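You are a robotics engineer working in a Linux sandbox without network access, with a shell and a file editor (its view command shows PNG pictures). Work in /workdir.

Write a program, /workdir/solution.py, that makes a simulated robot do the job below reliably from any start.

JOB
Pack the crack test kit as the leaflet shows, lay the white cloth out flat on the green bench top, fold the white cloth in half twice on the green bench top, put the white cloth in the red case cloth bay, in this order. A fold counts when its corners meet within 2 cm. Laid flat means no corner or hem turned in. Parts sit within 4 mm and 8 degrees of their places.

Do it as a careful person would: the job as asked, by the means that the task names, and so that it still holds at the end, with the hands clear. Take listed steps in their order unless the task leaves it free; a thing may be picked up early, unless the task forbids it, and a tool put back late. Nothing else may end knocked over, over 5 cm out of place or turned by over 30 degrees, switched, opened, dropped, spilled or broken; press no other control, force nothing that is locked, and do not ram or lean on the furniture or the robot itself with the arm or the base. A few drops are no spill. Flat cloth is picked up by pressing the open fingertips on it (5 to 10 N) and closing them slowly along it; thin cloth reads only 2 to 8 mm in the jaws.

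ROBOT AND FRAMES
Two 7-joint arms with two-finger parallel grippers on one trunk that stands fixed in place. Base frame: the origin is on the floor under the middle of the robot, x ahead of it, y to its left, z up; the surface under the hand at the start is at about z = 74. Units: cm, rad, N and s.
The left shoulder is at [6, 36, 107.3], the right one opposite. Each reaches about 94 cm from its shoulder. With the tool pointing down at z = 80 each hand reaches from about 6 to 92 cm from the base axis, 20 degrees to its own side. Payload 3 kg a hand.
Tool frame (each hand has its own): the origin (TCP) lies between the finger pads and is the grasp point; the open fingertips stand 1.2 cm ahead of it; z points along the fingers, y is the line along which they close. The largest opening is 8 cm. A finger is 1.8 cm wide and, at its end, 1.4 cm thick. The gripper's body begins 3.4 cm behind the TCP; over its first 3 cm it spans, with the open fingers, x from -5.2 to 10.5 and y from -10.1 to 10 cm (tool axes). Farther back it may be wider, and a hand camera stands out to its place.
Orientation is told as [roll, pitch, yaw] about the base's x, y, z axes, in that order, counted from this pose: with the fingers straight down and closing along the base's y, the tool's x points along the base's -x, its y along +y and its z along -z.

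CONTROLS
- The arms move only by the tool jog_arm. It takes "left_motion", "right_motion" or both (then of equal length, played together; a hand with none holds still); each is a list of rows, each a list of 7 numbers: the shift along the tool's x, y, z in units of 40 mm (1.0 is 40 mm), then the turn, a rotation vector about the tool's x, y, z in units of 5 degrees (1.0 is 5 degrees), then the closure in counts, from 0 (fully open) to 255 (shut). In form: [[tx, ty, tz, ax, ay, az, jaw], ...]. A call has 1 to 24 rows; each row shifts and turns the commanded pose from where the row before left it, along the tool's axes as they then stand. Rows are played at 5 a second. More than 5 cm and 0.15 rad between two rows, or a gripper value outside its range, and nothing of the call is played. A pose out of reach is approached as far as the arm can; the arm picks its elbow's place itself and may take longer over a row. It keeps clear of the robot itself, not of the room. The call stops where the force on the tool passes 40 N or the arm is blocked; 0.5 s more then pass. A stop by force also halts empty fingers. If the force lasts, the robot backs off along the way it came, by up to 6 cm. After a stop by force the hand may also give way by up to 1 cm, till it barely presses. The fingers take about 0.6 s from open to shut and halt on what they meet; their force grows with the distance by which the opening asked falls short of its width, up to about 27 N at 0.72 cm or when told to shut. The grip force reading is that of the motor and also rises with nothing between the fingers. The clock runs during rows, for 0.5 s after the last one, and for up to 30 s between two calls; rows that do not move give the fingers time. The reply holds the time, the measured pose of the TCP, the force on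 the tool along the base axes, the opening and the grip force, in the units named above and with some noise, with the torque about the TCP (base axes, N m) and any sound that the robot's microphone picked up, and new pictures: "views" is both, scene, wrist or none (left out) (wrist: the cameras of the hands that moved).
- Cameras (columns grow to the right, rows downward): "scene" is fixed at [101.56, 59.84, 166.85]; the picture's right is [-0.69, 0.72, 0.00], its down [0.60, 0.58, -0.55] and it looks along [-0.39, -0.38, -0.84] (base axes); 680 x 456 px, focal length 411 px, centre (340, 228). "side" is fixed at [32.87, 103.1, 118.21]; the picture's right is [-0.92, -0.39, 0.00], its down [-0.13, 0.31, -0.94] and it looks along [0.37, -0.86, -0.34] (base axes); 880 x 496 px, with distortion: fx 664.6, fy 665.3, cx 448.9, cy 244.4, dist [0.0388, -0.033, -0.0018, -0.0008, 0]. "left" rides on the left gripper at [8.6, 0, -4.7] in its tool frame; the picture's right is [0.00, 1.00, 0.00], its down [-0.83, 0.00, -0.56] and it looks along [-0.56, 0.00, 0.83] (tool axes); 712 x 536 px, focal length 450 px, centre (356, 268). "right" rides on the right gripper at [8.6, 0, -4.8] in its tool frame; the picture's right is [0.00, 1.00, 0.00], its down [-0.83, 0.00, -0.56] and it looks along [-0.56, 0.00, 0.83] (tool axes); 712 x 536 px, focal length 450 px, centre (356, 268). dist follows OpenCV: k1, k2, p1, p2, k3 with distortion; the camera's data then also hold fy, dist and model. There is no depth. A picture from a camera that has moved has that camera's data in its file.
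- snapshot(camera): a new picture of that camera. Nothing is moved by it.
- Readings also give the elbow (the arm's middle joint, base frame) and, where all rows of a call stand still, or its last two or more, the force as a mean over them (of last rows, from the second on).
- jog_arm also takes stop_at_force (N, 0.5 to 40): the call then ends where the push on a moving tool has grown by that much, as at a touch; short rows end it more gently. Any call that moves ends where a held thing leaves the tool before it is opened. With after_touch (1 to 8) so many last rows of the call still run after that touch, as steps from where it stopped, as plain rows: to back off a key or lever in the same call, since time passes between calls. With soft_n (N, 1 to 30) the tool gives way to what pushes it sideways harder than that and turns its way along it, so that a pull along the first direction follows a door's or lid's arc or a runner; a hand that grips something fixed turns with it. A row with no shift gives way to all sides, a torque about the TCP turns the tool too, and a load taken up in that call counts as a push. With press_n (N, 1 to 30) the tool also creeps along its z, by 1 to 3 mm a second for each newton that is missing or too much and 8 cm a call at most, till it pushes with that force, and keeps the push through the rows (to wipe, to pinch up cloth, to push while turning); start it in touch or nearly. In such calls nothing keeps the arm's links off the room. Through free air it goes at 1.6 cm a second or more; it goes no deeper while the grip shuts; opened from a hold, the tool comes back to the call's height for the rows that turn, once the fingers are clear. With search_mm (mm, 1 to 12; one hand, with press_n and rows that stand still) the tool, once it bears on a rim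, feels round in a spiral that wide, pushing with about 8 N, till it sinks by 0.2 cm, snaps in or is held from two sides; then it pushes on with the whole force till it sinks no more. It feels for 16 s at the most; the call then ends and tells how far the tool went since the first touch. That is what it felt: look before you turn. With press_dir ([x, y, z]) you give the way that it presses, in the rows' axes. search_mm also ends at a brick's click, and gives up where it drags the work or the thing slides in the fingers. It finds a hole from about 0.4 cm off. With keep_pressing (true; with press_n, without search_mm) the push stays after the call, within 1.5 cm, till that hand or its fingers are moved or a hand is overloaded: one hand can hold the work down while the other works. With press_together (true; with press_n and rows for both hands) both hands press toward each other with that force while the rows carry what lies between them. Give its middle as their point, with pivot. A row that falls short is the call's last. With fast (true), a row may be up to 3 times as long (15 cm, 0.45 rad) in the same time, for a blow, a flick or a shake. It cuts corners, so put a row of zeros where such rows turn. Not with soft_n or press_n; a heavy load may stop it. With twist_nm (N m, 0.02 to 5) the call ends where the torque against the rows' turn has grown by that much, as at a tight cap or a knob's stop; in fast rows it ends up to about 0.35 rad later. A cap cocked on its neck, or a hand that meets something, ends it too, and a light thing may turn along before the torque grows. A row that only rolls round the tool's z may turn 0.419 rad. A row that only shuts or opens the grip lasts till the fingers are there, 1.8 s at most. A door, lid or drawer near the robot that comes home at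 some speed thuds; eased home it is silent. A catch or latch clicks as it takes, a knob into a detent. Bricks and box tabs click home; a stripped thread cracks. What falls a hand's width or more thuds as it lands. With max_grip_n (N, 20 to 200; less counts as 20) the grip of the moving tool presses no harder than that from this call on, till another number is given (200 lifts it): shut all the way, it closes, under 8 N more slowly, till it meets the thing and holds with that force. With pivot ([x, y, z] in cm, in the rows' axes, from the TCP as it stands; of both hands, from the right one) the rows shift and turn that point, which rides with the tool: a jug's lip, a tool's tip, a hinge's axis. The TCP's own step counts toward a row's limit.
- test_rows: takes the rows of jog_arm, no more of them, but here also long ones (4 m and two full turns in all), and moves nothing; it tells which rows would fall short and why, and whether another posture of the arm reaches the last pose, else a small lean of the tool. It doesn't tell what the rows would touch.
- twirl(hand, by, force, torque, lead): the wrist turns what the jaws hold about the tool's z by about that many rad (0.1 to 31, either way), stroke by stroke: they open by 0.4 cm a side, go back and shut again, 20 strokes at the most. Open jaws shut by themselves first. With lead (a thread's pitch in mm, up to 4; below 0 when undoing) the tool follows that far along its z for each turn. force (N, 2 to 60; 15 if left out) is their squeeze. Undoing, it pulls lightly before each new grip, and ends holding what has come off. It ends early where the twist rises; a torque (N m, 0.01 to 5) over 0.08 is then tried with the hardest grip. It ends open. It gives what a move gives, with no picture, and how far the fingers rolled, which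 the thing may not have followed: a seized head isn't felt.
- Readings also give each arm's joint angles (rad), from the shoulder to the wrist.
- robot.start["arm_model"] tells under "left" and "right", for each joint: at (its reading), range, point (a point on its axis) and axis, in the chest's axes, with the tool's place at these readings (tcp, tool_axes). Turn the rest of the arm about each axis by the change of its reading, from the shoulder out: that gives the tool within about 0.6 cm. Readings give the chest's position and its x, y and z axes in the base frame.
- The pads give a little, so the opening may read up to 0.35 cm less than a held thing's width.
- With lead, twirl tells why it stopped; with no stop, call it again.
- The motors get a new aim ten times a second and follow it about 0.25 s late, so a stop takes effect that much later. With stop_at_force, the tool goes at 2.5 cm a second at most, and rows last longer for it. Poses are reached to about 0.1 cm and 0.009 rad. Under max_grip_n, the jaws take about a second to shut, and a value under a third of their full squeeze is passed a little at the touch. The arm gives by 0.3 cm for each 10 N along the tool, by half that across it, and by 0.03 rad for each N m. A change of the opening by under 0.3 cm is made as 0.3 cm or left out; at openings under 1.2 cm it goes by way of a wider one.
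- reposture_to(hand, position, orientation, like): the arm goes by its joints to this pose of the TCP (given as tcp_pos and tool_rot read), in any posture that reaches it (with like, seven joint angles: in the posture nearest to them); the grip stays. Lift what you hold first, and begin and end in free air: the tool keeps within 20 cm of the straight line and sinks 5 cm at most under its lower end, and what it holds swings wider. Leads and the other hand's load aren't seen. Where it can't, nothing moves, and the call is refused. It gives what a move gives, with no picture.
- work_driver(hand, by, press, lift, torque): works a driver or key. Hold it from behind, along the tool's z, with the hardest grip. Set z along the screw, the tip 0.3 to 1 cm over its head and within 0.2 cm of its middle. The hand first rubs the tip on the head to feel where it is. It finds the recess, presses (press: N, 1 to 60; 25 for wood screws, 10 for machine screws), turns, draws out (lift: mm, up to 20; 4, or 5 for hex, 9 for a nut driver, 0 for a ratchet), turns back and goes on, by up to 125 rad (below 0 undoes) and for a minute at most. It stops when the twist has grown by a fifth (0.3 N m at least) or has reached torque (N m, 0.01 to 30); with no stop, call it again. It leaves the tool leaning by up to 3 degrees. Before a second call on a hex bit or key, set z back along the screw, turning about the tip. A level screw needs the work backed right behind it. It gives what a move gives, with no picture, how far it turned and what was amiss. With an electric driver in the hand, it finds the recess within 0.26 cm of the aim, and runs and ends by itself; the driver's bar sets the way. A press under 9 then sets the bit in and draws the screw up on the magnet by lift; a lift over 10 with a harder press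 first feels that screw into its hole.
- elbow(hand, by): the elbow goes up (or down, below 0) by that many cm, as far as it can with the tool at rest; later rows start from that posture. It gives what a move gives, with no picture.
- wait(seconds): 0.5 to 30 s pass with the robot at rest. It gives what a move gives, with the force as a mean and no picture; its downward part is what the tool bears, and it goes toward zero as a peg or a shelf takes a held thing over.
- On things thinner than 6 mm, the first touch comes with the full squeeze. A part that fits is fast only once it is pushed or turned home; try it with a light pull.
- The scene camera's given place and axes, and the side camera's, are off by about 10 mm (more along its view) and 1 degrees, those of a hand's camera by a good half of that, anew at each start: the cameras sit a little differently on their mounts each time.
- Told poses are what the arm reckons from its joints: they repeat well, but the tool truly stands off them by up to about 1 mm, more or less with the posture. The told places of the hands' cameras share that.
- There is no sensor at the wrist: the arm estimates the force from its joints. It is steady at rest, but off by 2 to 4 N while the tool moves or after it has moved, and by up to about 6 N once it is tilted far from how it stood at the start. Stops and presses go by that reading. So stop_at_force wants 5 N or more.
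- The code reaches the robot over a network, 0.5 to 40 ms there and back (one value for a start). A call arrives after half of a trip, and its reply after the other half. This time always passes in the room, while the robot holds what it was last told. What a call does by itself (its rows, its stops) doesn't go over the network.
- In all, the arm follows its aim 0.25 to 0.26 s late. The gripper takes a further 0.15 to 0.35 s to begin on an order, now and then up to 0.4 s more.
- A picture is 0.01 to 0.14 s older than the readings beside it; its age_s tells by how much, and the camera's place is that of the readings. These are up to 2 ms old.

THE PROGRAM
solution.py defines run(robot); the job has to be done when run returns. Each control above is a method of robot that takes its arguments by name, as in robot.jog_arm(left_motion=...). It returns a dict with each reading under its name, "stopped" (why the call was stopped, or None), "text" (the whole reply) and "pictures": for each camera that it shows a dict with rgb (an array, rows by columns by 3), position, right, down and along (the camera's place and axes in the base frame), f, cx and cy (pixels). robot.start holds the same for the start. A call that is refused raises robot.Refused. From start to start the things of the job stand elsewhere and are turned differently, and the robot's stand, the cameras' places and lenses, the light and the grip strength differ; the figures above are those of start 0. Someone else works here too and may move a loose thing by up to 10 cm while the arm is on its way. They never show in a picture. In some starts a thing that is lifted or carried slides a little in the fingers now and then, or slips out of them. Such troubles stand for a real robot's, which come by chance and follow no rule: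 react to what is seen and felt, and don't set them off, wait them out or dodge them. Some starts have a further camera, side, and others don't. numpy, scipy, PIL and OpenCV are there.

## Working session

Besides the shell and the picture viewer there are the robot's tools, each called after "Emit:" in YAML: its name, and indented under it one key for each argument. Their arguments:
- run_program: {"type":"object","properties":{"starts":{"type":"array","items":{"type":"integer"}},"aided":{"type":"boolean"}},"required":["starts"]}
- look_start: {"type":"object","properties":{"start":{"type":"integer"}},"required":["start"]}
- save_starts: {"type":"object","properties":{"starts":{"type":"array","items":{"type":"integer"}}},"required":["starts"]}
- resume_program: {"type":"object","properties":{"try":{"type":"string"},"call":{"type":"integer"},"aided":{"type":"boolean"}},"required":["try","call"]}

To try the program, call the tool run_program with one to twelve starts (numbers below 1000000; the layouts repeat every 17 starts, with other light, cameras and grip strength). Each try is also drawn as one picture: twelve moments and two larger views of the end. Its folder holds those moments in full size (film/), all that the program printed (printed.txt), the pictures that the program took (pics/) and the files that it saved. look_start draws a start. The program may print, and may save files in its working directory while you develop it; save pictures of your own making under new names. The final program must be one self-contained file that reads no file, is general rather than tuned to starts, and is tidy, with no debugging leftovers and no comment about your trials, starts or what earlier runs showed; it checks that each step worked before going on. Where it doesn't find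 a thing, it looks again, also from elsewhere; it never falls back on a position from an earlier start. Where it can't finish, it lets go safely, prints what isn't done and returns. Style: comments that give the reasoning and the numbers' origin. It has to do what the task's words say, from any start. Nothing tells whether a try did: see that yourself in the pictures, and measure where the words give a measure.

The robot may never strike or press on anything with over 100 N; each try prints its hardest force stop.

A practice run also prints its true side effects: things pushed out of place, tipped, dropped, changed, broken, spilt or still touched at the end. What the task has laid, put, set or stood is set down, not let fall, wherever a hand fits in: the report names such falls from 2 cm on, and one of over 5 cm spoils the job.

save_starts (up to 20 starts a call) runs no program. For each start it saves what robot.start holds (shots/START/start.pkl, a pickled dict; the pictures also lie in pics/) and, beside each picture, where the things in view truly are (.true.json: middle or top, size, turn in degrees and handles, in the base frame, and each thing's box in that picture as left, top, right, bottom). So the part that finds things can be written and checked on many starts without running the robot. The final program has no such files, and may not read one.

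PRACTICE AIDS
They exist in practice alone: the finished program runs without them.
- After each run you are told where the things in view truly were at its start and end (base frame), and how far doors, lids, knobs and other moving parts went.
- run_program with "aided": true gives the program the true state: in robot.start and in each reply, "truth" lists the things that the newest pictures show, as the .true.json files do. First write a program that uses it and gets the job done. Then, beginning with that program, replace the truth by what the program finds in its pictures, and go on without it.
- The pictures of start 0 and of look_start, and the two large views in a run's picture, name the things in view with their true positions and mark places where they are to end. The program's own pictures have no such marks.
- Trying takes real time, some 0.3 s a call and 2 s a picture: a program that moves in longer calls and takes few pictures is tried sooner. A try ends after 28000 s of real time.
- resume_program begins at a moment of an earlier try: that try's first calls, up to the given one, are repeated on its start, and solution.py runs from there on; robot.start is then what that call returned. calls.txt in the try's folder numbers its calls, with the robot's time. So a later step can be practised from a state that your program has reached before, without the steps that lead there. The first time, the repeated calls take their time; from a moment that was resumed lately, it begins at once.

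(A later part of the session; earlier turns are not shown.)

```bash
cd /workdir && cat dev/m3_vision.py dev/m5_place.py
```

```text
# ---------------------------------------------------------------- pictures

# Colours as ranges of (red - green, blue - green, brightness), in logarithms and counted from the
# bench top in the same picture, which takes out the light's and the camera's cast.
ANY = (-9.0, 9.0)
COLOURS = {"bench": ((-0.16, 0.12), (-0.14, 0.11), (-0.85, 0.5)),
           "red": ((0.75, 9.0), (-0.2, 9.0), ANY),
           "blue": ((-9.0, 0.4), (0.36, 9.0), ANY),
           "yellow": (ANY, (-9.0, -0.6), ANY),
           "wood": ((0.33, 0.8), (-0.55, -0.04), (-0.8, 0.7)),
           "white": ((0.13, 0.45), (0.0, 0.36), (-0.2, 9.0)),
           "dark": ((0.05, 0.5), (-0.05, 0.45), (-9.0, -0.2))}
# How the logarithms of red, green and blue change from any background to a thing of that colour.
HINTS = {"red": (1, -1, 0), "blue": (-1, 0, 1), "yellow": (0.5, 0.5, -1), "wood": (1, 0, -1), "white": (0.7, 0, 0.3),
         "dark": (-0.2, -0.6, -0.2), None: (0, 0, 0)}


class Camera:
    """What is learnt about a hand's camera: how it sits off its told place (shift and turn, in its
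    own axes), and the colour in which it sees the bench."""

    def __init__(self):
        self.mount = np.zeros(6)
        self.bench = None


class View:
    """One picture, with the pose of the hand that took it."""

    def __init__(self, picture, camera, hand_pose):
        self.picture, self.camera, self.hand_pose = picture, camera, hand_pose
        self.sharp = cv2.GaussianBlur(picture["rgb"].astype(np.float32), (0, 0), 0.7)
        red, green, blue = np.moveaxis(np.log(cv2.GaussianBlur(self.sharp, (0, 0), 0.9) + 4), -1, 0)
        tones = np.stack([red - green, blue - green, (red + green + blue) / 3], -1)
        greenish = (tones[..., 0] < -0.08) & (tones[..., 1] < 0.02) & (tones[..., 1] > -0.6)
        if greenish.mean() > 0.08 or camera.bench is None:
            camera.bench = np.median(tones[greenish] if greenish.any() else tones[0], axis=0)
        self.tones = tones - camera.bench
        self.maps = {"free": self._beside_fingers()}

    def _beside_fingers(self):
        free = np.zeros(self.sharp.shape[:2], np.uint8)
        free[3:-3, 3:-3] = 1
        pose = self.hand_pose
        for finger in finger_points(pose.gap).reshape(2, 2, -1, 3).swapaxes(0, 1):
            corners = self.project(pose.p + finger.reshape(-1, 3) @ pose.axes.T)
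            hull = cv2.convexHull(np.clip(corners, -3000, 3000).astype(np.int32))
            cv2.fillConvexPoly(free, hull, 0)
            cv2.polylines(free, [hull], True, 0, 50)
        return free.astype(np.float32)

    def frame(self, mount=None):
        mount = self.camera.mount if mount is None else mount
        axes = np.array([self.picture[name] for name in ("right", "down", "along")]).T
        return self.picture["position"] + axes @ mount[:3], axes @ Rotation.from_rotvec(mount[3:]).as_matrix()

    @property
    def eye(self):
        return self.frame()[0]

    def project(self, points, mount=None):
        eye, axes = self.frame(mount)
        local = (points - eye) @ axes
        centre = np.array([self.picture["cx"], self.picture["cy"]]) - 0.5
        return self.picture["f"] * local[..., :2] / np.maximum(local[..., 2:], 0.1) + centre

    def map(self, colour):
        """How far each pixel has that colour, from 0 to 1."""
        if colour not in self.maps:
            low, high = np.array(COLOURS[colour], np.float32).T
            inside = np.minimum(self.tones - low, high - self.tones) / np.float32([0.08, 0.08, 0.2])
            self.maps[colour] = np.clip(inside.min(-1) + 0.5, 0, 1) * self.maps["free"]
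        return self.maps[colour]

    def read(self, pixels, colour):
        column, row = (np.clip(np.rint(pixels[..., i]), 0, self.sharp.shape[1 - i] - 1).astype(int) for i in (0, 1))
        return self.map(colour)[row, column]

    def snap(self, edges, reach, mount=None):
        """For the points of a model's edges, the picture's edges within reach cm across them.
        Returns their pixels, the normals, which points are in view and which have found an edge."""
        pixels = self.project(edges.points, mount)
        normals = unit(self.project(edges.points + 0.01 * edges.tangents, mount) - pixels)[:, ::-1] * [-1, 1]
        normals *= np.where(dot(normals, self.project(edges.inside, mount) - pixels) < 0, -1, 1)[:, None]
        reach = np.clip(reach * self.picture["f"] / np.linalg.norm(edges.points - self.eye, axis=1), 1.5, 30.0)[:, None]
        offsets = np.arange(-reach.max() - 2.5, reach.max() + 2.51, 0.25)
        line = np.clip(pixels[:, None] + normals[:, None] * offsets[:, None], -9, 9999).astype(np.float32)
        profile = cv2.remap(self.sharp, line[..., 0], line[..., 1], cv2.INTER_CUBIC, borderMode=cv2.BORDER_REPLICATE)
        slope, offsets = np.linalg.norm(profile[:, 9:-5] - profile[:, 5:-9], axis=2), offsets[8:-8]
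        before, here, after = slope[:, :-2], slope[:, 1:-1], slope[:, 2:]
        step = np.log((np.maximum(profile[:, 16:], 0) + 4) / (np.maximum(profile[:, :-16], 0) + 4))
        fitting = (dot(step, edges.hints[:, None]) > 0.08) | ~edges.hints.any(1)[:, None]
        # A slope of 4 grey levels a pixel stands out of the grain; of two edges the nearer is preferred.
        merit = fitting * (here > 4) * (here >= np.maximum(before, after)) * np.sqrt(here) * np.maximum(1.3 - (offsets / reach) ** 2, 0)
        best = np.arange(len(pixels)), merit.argmax(1)
        shift = offsets[best[1]] + 0.125 * (before - after)[best] / np.minimum((before - 2 * here + after)[best], -1e-3)
        in_view = self.read(pixels, "free") > 0
        return pixels + normals * shift[:, None], normals, in_view, in_view & (merit[best] > 0)


@dataclass(frozen=True)
class Edges:
    """Points on a model's edges with the way the edge runs, a point on the thing's side of it,
    how the colour changes toward that side (see HINTS), and whether the edge shows at all."""
    points: np.ndarray
    tangents: np.ndarray
    inside: np.ndarray
    hints: np.ndarray
    shown: np.ndarray

    @staticmethod
    def of(curves):
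        """From a list of (points, tangents, inside, colour, shown)."""
        rows = [np.broadcast_arrays(points, tangents, inside, HINTS[colour], shown) for points, tangents, inside, colour, shown in curves]
        *vectors, shown = (np.vstack(column) for column in zip(*rows))
        return Edges(*vectors, shown[:, 0])

    def placed(self, origin, axes):
        return replace(self, points=origin + self.points @ axes.T, tangents=self.tangents @ axes.T, inside=origin + self.inside @ axes.T)


def behind(parts, points, eye):
    """Which points the parts hide from the eye."""
    hidden = np.zeros(len(points), bool)
    for part in parts:
        rays, to_balls = unit(points - eye), part.balls - eye
        depth = rays @ to_balls.T
        near = dot(to_balls, to_balls) - depth ** 2 < (part.kind.radius + 0.3) ** 2
        hidden |= (near & (depth < np.linalg.norm(points - eye, axis=1)[:, None] + 1)).any(1)
    return hidden


def agreement(views, spots):
    """For many candidate places at once, how far groups of spots have their colours, over all views.
    spots(eye) gives [(colour, points), ...] with the points as candidates x spots x 3."""
    hits = seen = 0
    for view in views:
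        groups = [(colour, view.project(points)) for colour, points in spots(view.eye)]
        hits = hits + np.array([view.read(pixels, colour).mean(-1) for colour, pixels in groups])
        seen = seen + np.array([view.read(pixels, "free").mean(-1) for _, pixels in groups])
    return hits / np.maximum(seen, 0.5)


def fit_edges(views, model, spread, reaches, screens=(), mount=lambda x: None):
    """Fits the corrections x of a thing, model(x), to the pictures. spread is how far each may be off
    (0 fixes it), reaches how far edges are sought in each round, screens are parts that may hide it.
    Returns x and the support: the share of its edges in view that lie on an edge of the picture."""
    spread = np.array(spread, float)
    x = np.zeros(len(spread))
    for reach in reaches:
        found, expected = [], 0
        for view in views:
            own = model(x * spread).own_edges(view.eye)
            edges = own.placed(*model(x * spread).frame)
            pixels, normals, in_view, hit = view.snap(edges, reach, mount(x * spread))
            shown = edges.shown & ~behind(screens, edges.points, view.eye)
            found.append((view, own.points[hit & shown], pixels[hit & shown], normals[hit & shown]))
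            expected += (in_view & shown).sum()

        def misses(x):
            origin, axes = model(x * spread).frame
            return np.concatenate([dot(view.project(origin + points @ axes.T, mount(x * spread)) - pixels, normals)
                                   for view, points, pixels, normals in found])

        x = least_squares(lambda x: np.r_[misses(x), x], x, loss="cauchy", f_scale=max(0.7, 8 * reach), max_nfev=15).x
    return x * spread, (np.abs(misses(x)) < 1.8).sum() / max(expected, 16)


# ---------------------------------------------------------------- the workplace

PARKED = {"left": Pose(np.array([36.0, 52.0, 110.0])), "right": Pose(np.array([36.0, -52.0, 110.0]))}
# The joints there with the elbow up; the arms are mirror images, so one list does for both.
PARKED_JOINTS = [-0.49, -0.85, 0.0, 2.6, 0.0, 1.4, -0.49]
# Where the hand camera looks, from the case's middle, and with which heading.
CASE_VIEWS = [((4, -2), 1.2), ((4, -2), -0.2), ((4, -4), -1.6), ((10, -6), -3.0)]
PART_VIEWS = [((15, -32), -3.3), ((-8, -32), -3.1), ((0, -32), -1.5)]
FURTHER_VIEWS = [[((0, -5), -1.0), ((12, -22), -0.3), ((-5, -48), -1.0)], [((18, -45), -0.6), ((-5, 20), 0.0), ((-8, -25), 0.3)]]
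FOUND = 0.5
# Until the parts are found, anything as tall as a can may stand anywhere.
ANYWHERE = [Column(np.array([65.0, 0.0]), BENCH_Z + 15.5, (45.0, 80.0))]


class Workplace:
    """The robot, and what it has seen of the bench."""

    def __init__(self, robot):
        self.robot, self.arms = robot, Arms(robot)
        self.cameras = {hand: Camera() for hand in HANDS}
        self.case, self.near_edge, self.pockets = None, None, {}
        self.parts, self.overview = {}, []
        self.leaflet = []
        self.unknown = ANYWHERE

    def obstacles(self, without=None):
        parts = [part.column for name, part in self.parts.items() if name != without]
        return parts + self.leaflet + self.unknown + (self.case.columns if self.case else [])

    def travel(self, hand, goal, load=None, without=None, margin=3.0):
        """Takes a hand to a pose through free air. Returns why it stopped, or None."""
        return self.arms.move(hand, *route(hand, self.arms.aim[hand], goal, self.obstacles(without), load, margin), turn=0.145)

    def park(self, hand):
        if np.linalg.norm(self.arms.aim[hand].p - PARKED[hand].p) > 3:
            self.travel(hand, PARKED[hand])
        if self.arms.twist(hand) > 0.4:
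            self.arms.reposture(hand, PARKED[hand], PARKED_JOINTS)

    def go(self, hand, goal):
        """The same for an empty hand that works alone; the other one makes way first."""
        self.park(OTHER[hand])
        if self.arms.twist(hand) > 1.25:
            self.park(hand)
        return self.travel(hand, goal)

    def look(self, hand):
        picture = self.robot.snapshot(camera=hand)["pictures"][hand]
        return View(picture, self.cameras[hand], self.arms.measured(hand).but(gap=self.arms.width(hand)))

    def look_at(self, hand, xy, distance, yaw):
        poses = [looking(hand, xy, distance + farther, yaw) for farther in (0, 4, 8, 12)]
        self.go(hand, poses[np.argmax(np.minimum(Postures(hand, poses).clearance(self.obstacles()), 3.0))])
        return self.look(hand)

    def find_case(self):
        """Finds the case, and calibrates the left camera on it. Returns the views."""
        for xy in [(50, 26), (62, 26), (50, 10), (50, 42), (55, -5)]:
            views = [self.look_at("left", xy, 48, 0.0)]
            case, support = search_case(views)
            if support > 0.35:
                views += [self.look_at("left", case.xy(offset), 39, yaw) for offset, yaw in CASE_VIEWS]
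                case, support = calibrate(views, case, (1.0, 1.0, 0.05), self.parts.values())
                if support > 0.6:
                    self.case = case
                    return views
        raise Unfinished("the case is not to be seen")

    def follow_case(self):
        """Finds the case again, as it may have been moved; what is packed has gone along. Returns the views."""
        views = [self.look_at("left", self.case.xy((2, -2)), 44, yaw) for yaw in (0.0, -1.0)]
        case, support = self.case.fitted(views, self.parts.values())
        if support < 0.6:
            case, support = search_case(views)
        if support < 0.4:
            raise Unfinished("the case is not to be seen")
        self.case = case
        self.parts = {name: self.home(part.kind) if part.sunk else part for name, part in self.parts.items()}
        return views

    def calibrate_right_camera(self):
        for distance in (44, 50):
            views = [self.look_at("right", self.case.xy((3, -5)), distance, yaw) for yaw in (0.4, 1.4)]
            if calibrate(views, self.case, (0, 0, 0), self.parts.values())[1] > 0.6:
                return

    def survey(self):
        """Finds everything but the cloth."""
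        views = self.find_case()
        self.read_tags(views)
        self.leaflet = search_leaflet(views, self.case)[0]
        self.calibrate_right_camera()
        self.find_parts(KINDS)
        self.leaflet, score = search_leaflet(views + self.overview, self.case)
        if score < FOUND:
            self.leaflet = [Column(self.case.xy((32, 4)), BENCH_Z + 26.5, (12.0, 30.0))]
        self.near_edge, score = search_near_edge(views + self.overview, self.case)
        if score < FOUND:
            raise Unfinished("the bench's near edge is not to be seen")

    def read_tags(self, views):
        """Each can belongs in the pocket that is tagged with its colour."""
        spots = np.array([at(self.case.xy(tag), Case.CAN_FOAM) for tag in Case.TAGS])[:, None] + lattice([0], [-1, 0, 1], [0])
        colours = ("blue", "red", "white")
        shares = agreement(views, lambda eye: [(colour, spots) for colour in colours])
        self.pockets = {colour + " can": Case.CAN_POCKETS[share.argmax()] for colour, share in zip(colours, shares)}
        if len(set(self.pockets.values())) < 3:
            raise Unfinished("the pockets' tags cannot be told apart")
        self.pockets.update(Case.SMALL_POCKETS)

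    def home(self, kind):
        """The part as it is to sit in its pocket."""
        pocket = self.pockets[kind.name]
        rim = Case.CAN_FOAM if pocket in Case.CAN_POCKETS else Case.LOW_FOAM
        return Part(kind, at(self.case.xy(pocket), Case.FLOOR), turn_z(self.case.yaw), rim - Case.FLOOR)

    def others(self, kind):
        return [part for name, part in self.parts.items() if name != kind.name]

    def resting_places(self):
        """Points, 0.4 cm apart, of the bench and of the case's floor and foam."""
        xy = self.case.middle + lattice(np.arange(-22, 41, 0.4), np.arange(-70, 36, 0.4))
        places = np.c_[xy, np.full(len(xy), BENCH_Z)]
        places[self.case.footprint.distance(places) < 0, 2] = Case.FLOOR
        for foam in self.case.columns[-2:]:
            places[foam.distance(places) < 0, 2] = foam.top
        return places

    def find_parts(self, kinds):
        """Finds these parts, standing on the bench at first, then lying too and from further places."""
        for kind in kinds:
            self.parts.pop(kind.name, None)
        self.overview, self.unknown, places = [], ANYWHERE, self.resting_places()
        for round_, spots in enumerate([PART_VIEWS] + FURTHER_VIEWS):
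            self.overview += [self.look_at("left", self.case.xy(offset), 48, yaw) for offset, yaw in spots]
            for kind in kinds:
                if kind.name not in self.parts:
                    self._find_part(kind, places if round_ else places[places[:, 2] == BENCH_Z], round_ > 0)
            if len(self.parts) == len(KINDS):
                self.unknown = []
                return
        raise Unfinished("not to be seen: " + ", ".join(kind.name for kind in kinds if kind.name not in self.parts))

    def _find_part(self, kind, places, thorough):
        others = self.others(kind)
        part, score = search_part(kind, self.overview, places, standing(kind), others)
        if score < 0.7 and thorough:
            part, score = max((part, score), search_part(kind, self.overview, places, lying(kind), others), key=lambda found: found[1])
        if score > (FOUND if thorough else 0.6):
            self.parts[kind.name] = part
```

```bash
cd /workdir && cat dev/m4_things.py
```

```text
# ---------------------------------------------------------------- the kit

@dataclass(frozen=True)
class Kind:
    """A part as it stands. Sections are (from height, to height, radius, colour), the main one first;
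    the brush is a block whose half width stands in for the radius. depth is how far below its top
    the TCP goes, and mark the radius of a round button or lens on that top."""
    name: str
    sections: tuple
    depth: float
    mark: float = 0.0
    half_length: float = 0.0

    @property
    def height(self):
        return max(section[1] for section in self.sections)

    @property
    def radius(self):
        return max(section[2] for section in self.sections)

    @property
    def width(self):
        """Between the fingers, which hold the top section."""
        return 2 * max(self.sections, key=lambda section: section[1])[2]


# In the leaflet's order. The sizes here and in Case were measured in the hand cameras' pictures.
KINDS = [Kind(colour + " can", ((0.72, 11.0, 2.6, colour), (11.67, 14.9, 2.42, colour)), 2.4) for colour in ("blue", "red", "white")]
KINDS += [Kind("torch", ((3.55, 11.07, 1.19, "yellow"), (0.0, 2.4, 1.57, "dark")), 2.4, mark=0.58),
          Kind("magnifier", ((2.15, 4.55, 1.49, "dark"), (0.0, 1.3, 1.81, "dark")), 1.15, mark=1.16),
          Kind("brush", ((1.95, 3.97, 1.26, "wood"),), 1.7, half_length=3.9)]


def circle(radius, z, angles):
    c, s = np.cos(angles), np.sin(angles)
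    return np.c_[radius * c, radius * s, z + 0 * c], np.c_[-s, c, 0 * c]


def rectangle(half_x, half_y, z, count=12):
    corners = np.array([[1, 1, 1], [-1, 1, 1], [-1, -1, 1], [1, -1, 1]]) * [half_x, half_y, z]
    sides = np.roll(corners, -1, 0) - corners
    points = corners[:, None] + np.linspace(0.12, 0.88, count)[:, None] * sides[:, None]
    return points.reshape(-1, 3), np.repeat(unit(sides), count, 0)


def round_outline(kind, eye):
    """The outline of each section of a turned part, in the part's frame: two sides and two half rims."""
    bearing, distance = math.atan2(eye[1], eye[0]), math.hypot(eye[0], eye[1])
    curves = [(*circle(kind.mark, kind.height, np.arange(24) * math.pi / 12), UP, None, kind.mark > 0 and eye[2] > kind.height + 4)]
    for low, high, radius, colour in kind.sections:
        side, beside = math.acos(min(radius / max(distance, 0.1), 1)), distance > radius + 0.3
        middle, fan = UP * (low + high) / 2, np.linspace(-0.93, 0.93, 21)
        for z, faces_eye in ((low, eye[2] < low), (high, eye[2] > high)):
            outer = z in (0, kind.height)
            if faces_eye:
                curves.append((*circle(radius, z, bearing + math.pi + (math.pi - side) * fan), middle, colour, outer))
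            else:
                curves.append((*circle(radius, z, bearing + side * fan), middle, colour, beside and (outer or colour != "dark")))
        heights = np.linspace(low + 0.15, high - 0.15, 7 + 4 * round((high - low) / 3))
        for angle in (bearing - side, bearing + side):
            curves.append((circle(radius, heights, angle + 0 * heights)[0], UP, middle, colour, beside))
    return curves


def block_outline(kind, eye):
    """The outline of the brush's block: the edges between a face turned to the eye and one turned away."""
    low, high, half_width, colour = kind.sections[0]
    middle, half = UP * (low + high) / 2, np.array([kind.half_length, half_width, (high - low) / 2])
    curves = []
    for along, direction in enumerate(np.eye(3)):
        for signs in lattice([-1, 1], [-1, 1]):
            corner = np.insert(signs, along, 0)
            steps = np.linspace(-0.85, 0.85, (21, 13, 13)[along])[:, None] * direction
            curves.append((middle + (corner + steps) * half, direction, middle, colour, (corner * (eye - middle) > half).sum() == 1))
    return curves


@dataclass(frozen=True)
class Part:
    """A part somewhere: the middle of its foot, its own axes (z from the foot to the top), and how
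    deep it is sunk in a pocket."""
    kind: Kind
    foot: np.ndarray
    axes: np.ndarray
    sunk: float = 0.0

    @property
    def yaw(self):
        return math.atan2(self.axes[1, 0], self.axes[0, 0])

    @property
    def upright(self):
        return self.axes[2, 2] > 0.9

    @property
    def balls(self):
        """Centres of balls of the part's radius that fill it."""
        kind = self.kind
        ends = max(kind.half_length - 1, 0)
        local = lattice(np.linspace(-ends, ends, 1 + int(2 * ends)), [0], np.linspace(1, kind.height - 1, int(kind.height)))
        return self.foot + local @ self.axes.T

    @property
    def column(self):
        kind = self.kind
        if self.upright:
            half = (kind.half_length, kind.radius) if kind.half_length else (0.0, 0.0)
            return Column(self.foot[:2], self.foot[2] + kind.height, half, 0.0 if kind.half_length else kind.radius, self.yaw)
        middle, size, angle = cv2.minAreaRect(self.balls[:, :2].astype(np.float32))
        return Column(np.array(middle), self.balls[:, 2].max() + kind.radius, tuple(np.array(size) / 2), kind.radius, math.radians(angle))

    def corrected(self, x):
        return replace(self, foot=self.foot + x[:3], axes=Rotation.from_rotvec(x[3:]).as_matrix() @ self.axes)

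    @property
    def frame(self):
        return self.foot, self.axes

    def own_edges(self, eye):
        edges = Edges.of((block_outline if self.kind.half_length else round_outline)(self.kind, (eye - self.foot) @ self.axes))
        return replace(edges, shown=edges.shown & (edges.points[:, 2] >= self.sunk))

    def fitted(self, views, spread=(0.5, 0.5, 0, 0, 0, 0.15), screens=(), reaches=(0.5, 0.25, 0.1)):
        """The part where the pictures show it, and their support. By default it stays on its footing."""
        x, support = fit_edges(views, self.corrected, spread, reaches, screens)
        return self.corrected(x), support


def is_there(part, views, screens):
    """Whether the pictures show the part at its place: by its colour, by its edges (but a dark part
    has none against the foam), and in a pocket by the red floor being covered."""
    low, high, radius, colour = part.kind.sections[0]
    seen, support = part.fitted(views, (0.2, 0.2, 0, 0, 0, 0.05), screens, (0.4, 0.2, 0.1))
    outlined = support > 0.45 and np.linalg.norm(seen.foot - part.foot) < (0.6 if part.sunk else 1.2)
    if part.sunk and part.kind.half_length:
        # With one end on the rim the block still covers its pocket, but half of its edges are astray.
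        outlined &= support > 0.6
    body = part.foot + lattice([0], [0], np.linspace(max(low, part.sunk) + 0.5, high - 0.3, 6)) @ part.axes.T
    floor = part.foot + circle(0.6 * radius, 0, np.arange(6) * math.pi / 3)[0]
    coloured, dark, red, green = agreement(views, lambda eye: [(colour, body), ("dark", floor), ("red", floor), ("bench", floor)])
    if part.sunk and colour == "dark":
        return coloured + dark > 0.1 and red + green < 0.15
    return coloured > 0.3 and outlined and (not part.sunk or colour == "red" or red < 0.3)


def part_spots(kind, feet, axes, eye):
    """Spots on a part, by section, and spots 0.7 cm outside its outline, for many placings of it."""
    if kind.half_length:
        local = [("wood", lattice([-3.4, -1.2, 1.2, 3.4], [-0.8, 0.8], [2.5, 3.6])),
                 ("bench", np.vstack([lattice([-5.0, 5.0], [-0.6, 0.6], [3.0]), lattice([-3.0, 0.0, 3.0], [-2.4, 2.4], [3.0])]))]
    else:
        # A turned part is taken in axes whose x points away from the eye.
        along, sight = axes[..., 2], feet - eye
        away = unit(sight - dot(sight, along)[:, None] * along) * np.where(dot(sight, along) < 0, 1, -1)[:, None]
        axes = np.stack([away, np.cross(along, away), along], -1)
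        local = [(colour, lattice([0], [-0.6 * radius, 0, 0.6 * radius], np.linspace(low + 0.4, high - 0.3, 4)))
                 for low, high, radius, colour in kind.sections]
        outside = [lattice([0], [-radius - 0.7, radius + 0.7], [low, high]) for low, high, radius, _ in kind.sections]
        outside += [circle(kind.width / 2 + 0.7, kind.height + 0.3, np.array([-0.7, 0, 0.7]))[0],
                    circle(-kind.radius - 0.7, -0.3, np.array([-0.7, 0, 0.7]))[0]]
        local.append(("bench", np.vstack(outside)))
    return [(colour, feet[:, None] + points @ axes.transpose(0, 2, 1)) for colour, points in local]


def search_part(kind, views, places, attitudes, others):
    """The best supported placing of a part with its main section over one of the places (points on
    the surface that bears it). attitudes are (axes, height of that section's middle)."""
    low, high, _, colour = kind.sections[0]
    feet, all_axes = [], []
    for height in {height for _, height in attitudes}:
        middles = places + UP * height
        middles = middles[agreement(views, lambda eye: [(colour, middles[:, None])])[0] > 0.3]
        for other in others:
            middles = middles[other.column.distance(middles * [1, 1, 0]) > 1.0]
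        for axes in [axes for axes, its_height in attitudes if its_height == height]:
            feet.append(middles - axes[:, 2] * (low + high) / 2)
            all_axes.append(np.broadcast_to(axes, (len(middles), 3, 3)))
    feet, all_axes = np.concatenate(feet), np.concatenate(all_axes)
    scores = np.zeros(len(feet))
    for first in range(0, len(feet), 20000):
        some = slice(first, first + 20000)
        *inside, outside = agreement(views, lambda eye: part_spots(kind, feet[some], all_axes[some], eye))
        scores[some] = np.mean(inside, axis=0) * (0.25 + 0.75 * outside)
    found = [(None, 0.0)]
    while len(found) < 4 and scores.max(initial=0) > 0.3:
        best = scores.argmax()
        part, support = Part(kind, feet[best], all_axes[best]).fitted(views, screens=others)
        found.append((part, math.sqrt(support * scores[best])))
        scores[np.linalg.norm(feet - feet[best], axis=1) < 1.5] = 0
    return max(found, key=lambda option: option[1])


def standing(kind):
    low, high, *_ = kind.sections[0]
    return [(turn_z(yaw), (low + high) / 2) for yaw in np.arange(0, math.pi, 0.17 if kind.half_length else 4)]


def lying(kind):
    """On its side, the top toward any heading. A part with a wide foot rests with the top a little low."""
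    sag = 0.0 if kind.radius - kind.width / 2 < 0.25 else math.atan2(kind.radius - kind.width / 2, kind.height - kind.sections[1][1])
    on_side = Rotation.from_rotvec([-math.pi / 2 - sag, 0, 0]).as_matrix()
    return [(turn_z(yaw) @ on_side, (kind.radius + kind.sections[0][2]) / 2) for yaw in np.arange(0, 2 * math.pi, 0.13)]


@dataclass(frozen=True)
class Case:
    """The case, with the can pockets along its far wall and the small pockets along its right wall."""
    middle: np.ndarray
    yaw: float

    FLOOR, CAN_FOAM, LOW_FOAM, WALL = 74.4, 78.0, 76.4, 78.8
    CAN_POCKETS = [(12.0, -8.55), (12.0, 0.95), (12.0, 10.45)]
    TAGS = [(8.16, y) for _, y in CAN_POCKETS]
    SMALL_POCKETS = {"torch": (4.2, -11.37), "magnifier": (-2.0, -11.37), "brush": (-10.79, -11.37)}
    BAY, BAY_HALF = (-4.5, 3.85), (11.7, 11.35)

    def xy(self, local):
        return self.middle + np.asarray(local) @ turn_z(self.yaw)[:2, :2].T

    def corrected(self, x):
        return Case(self.middle + x[:2], self.yaw + x[2])

    @property
    def columns(self):
        boxes = [((side * 16.35, 0), self.WALL, (0.15, 15.5)) for side in (-1, 1)]
        boxes += [((0, side * 15.35), self.WALL, (16.5, 0.15)) for side in (-1, 1)]
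        boxes += [((11.8, 0), self.CAN_FOAM, (4.6, 15.3)), ((-4.6, -11.4), self.LOW_FOAM, (11.7, 3.9))]
        return [Column(self.xy(middle), top, half, 0.0, self.yaw) for middle, top, half in boxes]

    @property
    def footprint(self):
        return Column(self.middle, self.WALL, (16.5, 15.5), 0.0, self.yaw)

    @property
    def frame(self):
        return at(self.middle, 0), turn_z(self.yaw)

    def own_edges(self, eye):
        """The rims of the pockets and the borders of the tags."""
        around = np.linspace(0, 2 * math.pi, 40, endpoint=False)
        shapes = [circle(2.7, self.CAN_FOAM, around)] * 3 + [rectangle(0.575, 2.225, self.CAN_FOAM, 8)] * 3
        shapes += [circle(1.7, self.LOW_FOAM, around), circle(1.95, self.LOW_FOAM, around), rectangle(4.1, 1.4, self.LOW_FOAM)]
        middles = self.CAN_POCKETS + self.TAGS + list(self.SMALL_POCKETS.values())
        return Edges.of([(points + at(xy, 0), tangents, at(xy, points[0, 2]), None, True) for (points, tangents), xy in zip(shapes, middles)])

    def fitted(self, views, screens=(), reaches=(0.4, 0.2, 0.1)):
        x, support = fit_edges(views, self.corrected, (0.3, 0.3, 0.01), reaches, screens)
        return self.corrected(x), support


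def search_flat(views, groups, middles, yaws):
    """The best place and turn of a thing, given by groups of coloured spots in its own frame.
    The score is the least of the groups' agreements, with their mean to break ties."""
    best = []
    for yaw in yaws:
        shares = agreement(views, lambda eye: [(colour, np.c_[middles, 0 * middles[:, 0]][:, None] + points @ turn_z(yaw).T)
                                               for colour, points in groups])
        scores = (shares.min(0) + shares.mean(0)) / 2
        best.append((middles[scores.argmax()], yaw, scores.max()))
    return max(best, key=lambda option: option[2])


def search_case(views, near=None):
    """By the red bay, the foam on two sides of it, the bench around it and the red top of the wall."""
    groups = [("red", lattice([-13, -5, 5.5], [-5, 4, 12], [Case.FLOOR])),
              ("dark", np.vstack([lattice([8.5, 15], [-13.5, -3.8, 5.7, 14], [Case.CAN_FOAM]),
                                  lattice([-14, -6, 1], [-14.2, -8.5], [Case.LOW_FOAM])])),
              ("bench", rectangle(18.3, 17.3, 76.5, 5)[0])]
    if near is None:
        near = Case(*search_flat(views, groups, lattice(np.arange(30, 90, 1.5), np.arange(-10, 70, 1.5)), np.arange(-0.6, 0.61, 0.1))[:2])
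    groups.append(("red", rectangle(16.35, 15.35, Case.WALL, 8)[0]))
    middles = near.middle + lattice(np.arange(-3, 3.1, 0.25), np.arange(-3, 3.1, 0.25))
    found = Case(*search_flat(views, groups, middles, near.yaw + np.arange(-0.1, 0.11, 0.02))[:2])
    return found.fitted(views, reaches=(0.8, 0.5, 0.3, 0.2))


def calibrate(views, case, case_spread, screens):
    """Fits the camera's mount, and the case's place as far as case_spread lets it. Views from several
    headings tell the two apart. It begins from where each view alone shows the case."""
    camera, spread = views[0].camera, np.r_[case_spread, [0.5] * 3, [0.01] * 3]
    points = case.own_edges(None).points
    seen = [(view, view.project(origin + points @ axes.T)) for view in views for origin, axes in [search_case([view], case)[0].frame]]

    def misses(x):
        origin, axes = case.corrected(x * spread).frame
        return np.concatenate([(view.project(origin + points @ axes.T, camera.mount + (x * spread)[3:]) - pixels).ravel() / 20
                               for view, pixels in seen] + [x])

    x = least_squares(misses, np.zeros(9), loss="soft_l1", f_scale=0.2).x * spread
    case, mount = case.corrected(x), camera.mount + x[3:]
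    x, support = fit_edges(views, case.corrected, spread, (0.6, 0.4, 0.25, 0.15, 0.1), screens, mount=lambda x: mount + x[3:])
    if support > 0.6:
        camera.mount = mount + x[3:]
    return case.corrected(x), support


def search_leaflet(views, case):
    """The leaflet's board (42 cm wide, 26.5 high, leaning back 13.5 cm) as a stair of obstacles.
    It is found by the white margin along its foot and its right side, from the corner between them."""
    foot, slope = lattice([0.0], np.linspace(0.7, 30, 10), [BENCH_Z]), np.array([13.5, 0, 26.5])
    side = at((0, 0), BENCH_Z) + np.linspace(0.03, 0.4, 6)[:, None] * slope
    groups = [("white", foot + 0.02 * slope), ("bench", foot - [0.6, 0, 0]), ("white", side + [0, 0.5, 0]), ("bench", side - [0, 0.7, 0])]
    corners = case.middle + lattice(np.arange(8, 35, 0.4), np.arange(-38, 5, 0.4))
    corner, yaw, score = search_flat(views, groups, corners, np.arange(-0.24, 0.25, 0.03))
    steps = [Column(corner + turn_z(yaw)[:2, :2] @ [9.65 + 1.35 * i, 21], BENCH_Z + 5.3 * (i + 1), (9.65 - 1.35 * i, 21), 0.0, yaw)
             for i in range(5)]
    return steps, score


def search_near_edge(views, case):
    """The x at which the green begins, on the robot's side of the case."""
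    xs, ys = np.arange(10, case.middle[0] - 16, 0.1), case.middle[1] + np.arange(-70, 25, 2.0)
    line = lattice(xs, ys, [BENCH_Z]).reshape(len(xs), -1, 3)
    on, off = agreement(views, lambda eye: [("bench", line + [0.25, 0, 0]), ("bench", line - [0.25, 0, 0])])
    return xs[np.argmax(ndimage.uniform_filter1d(on - off, 5))], (on - off).max()
```

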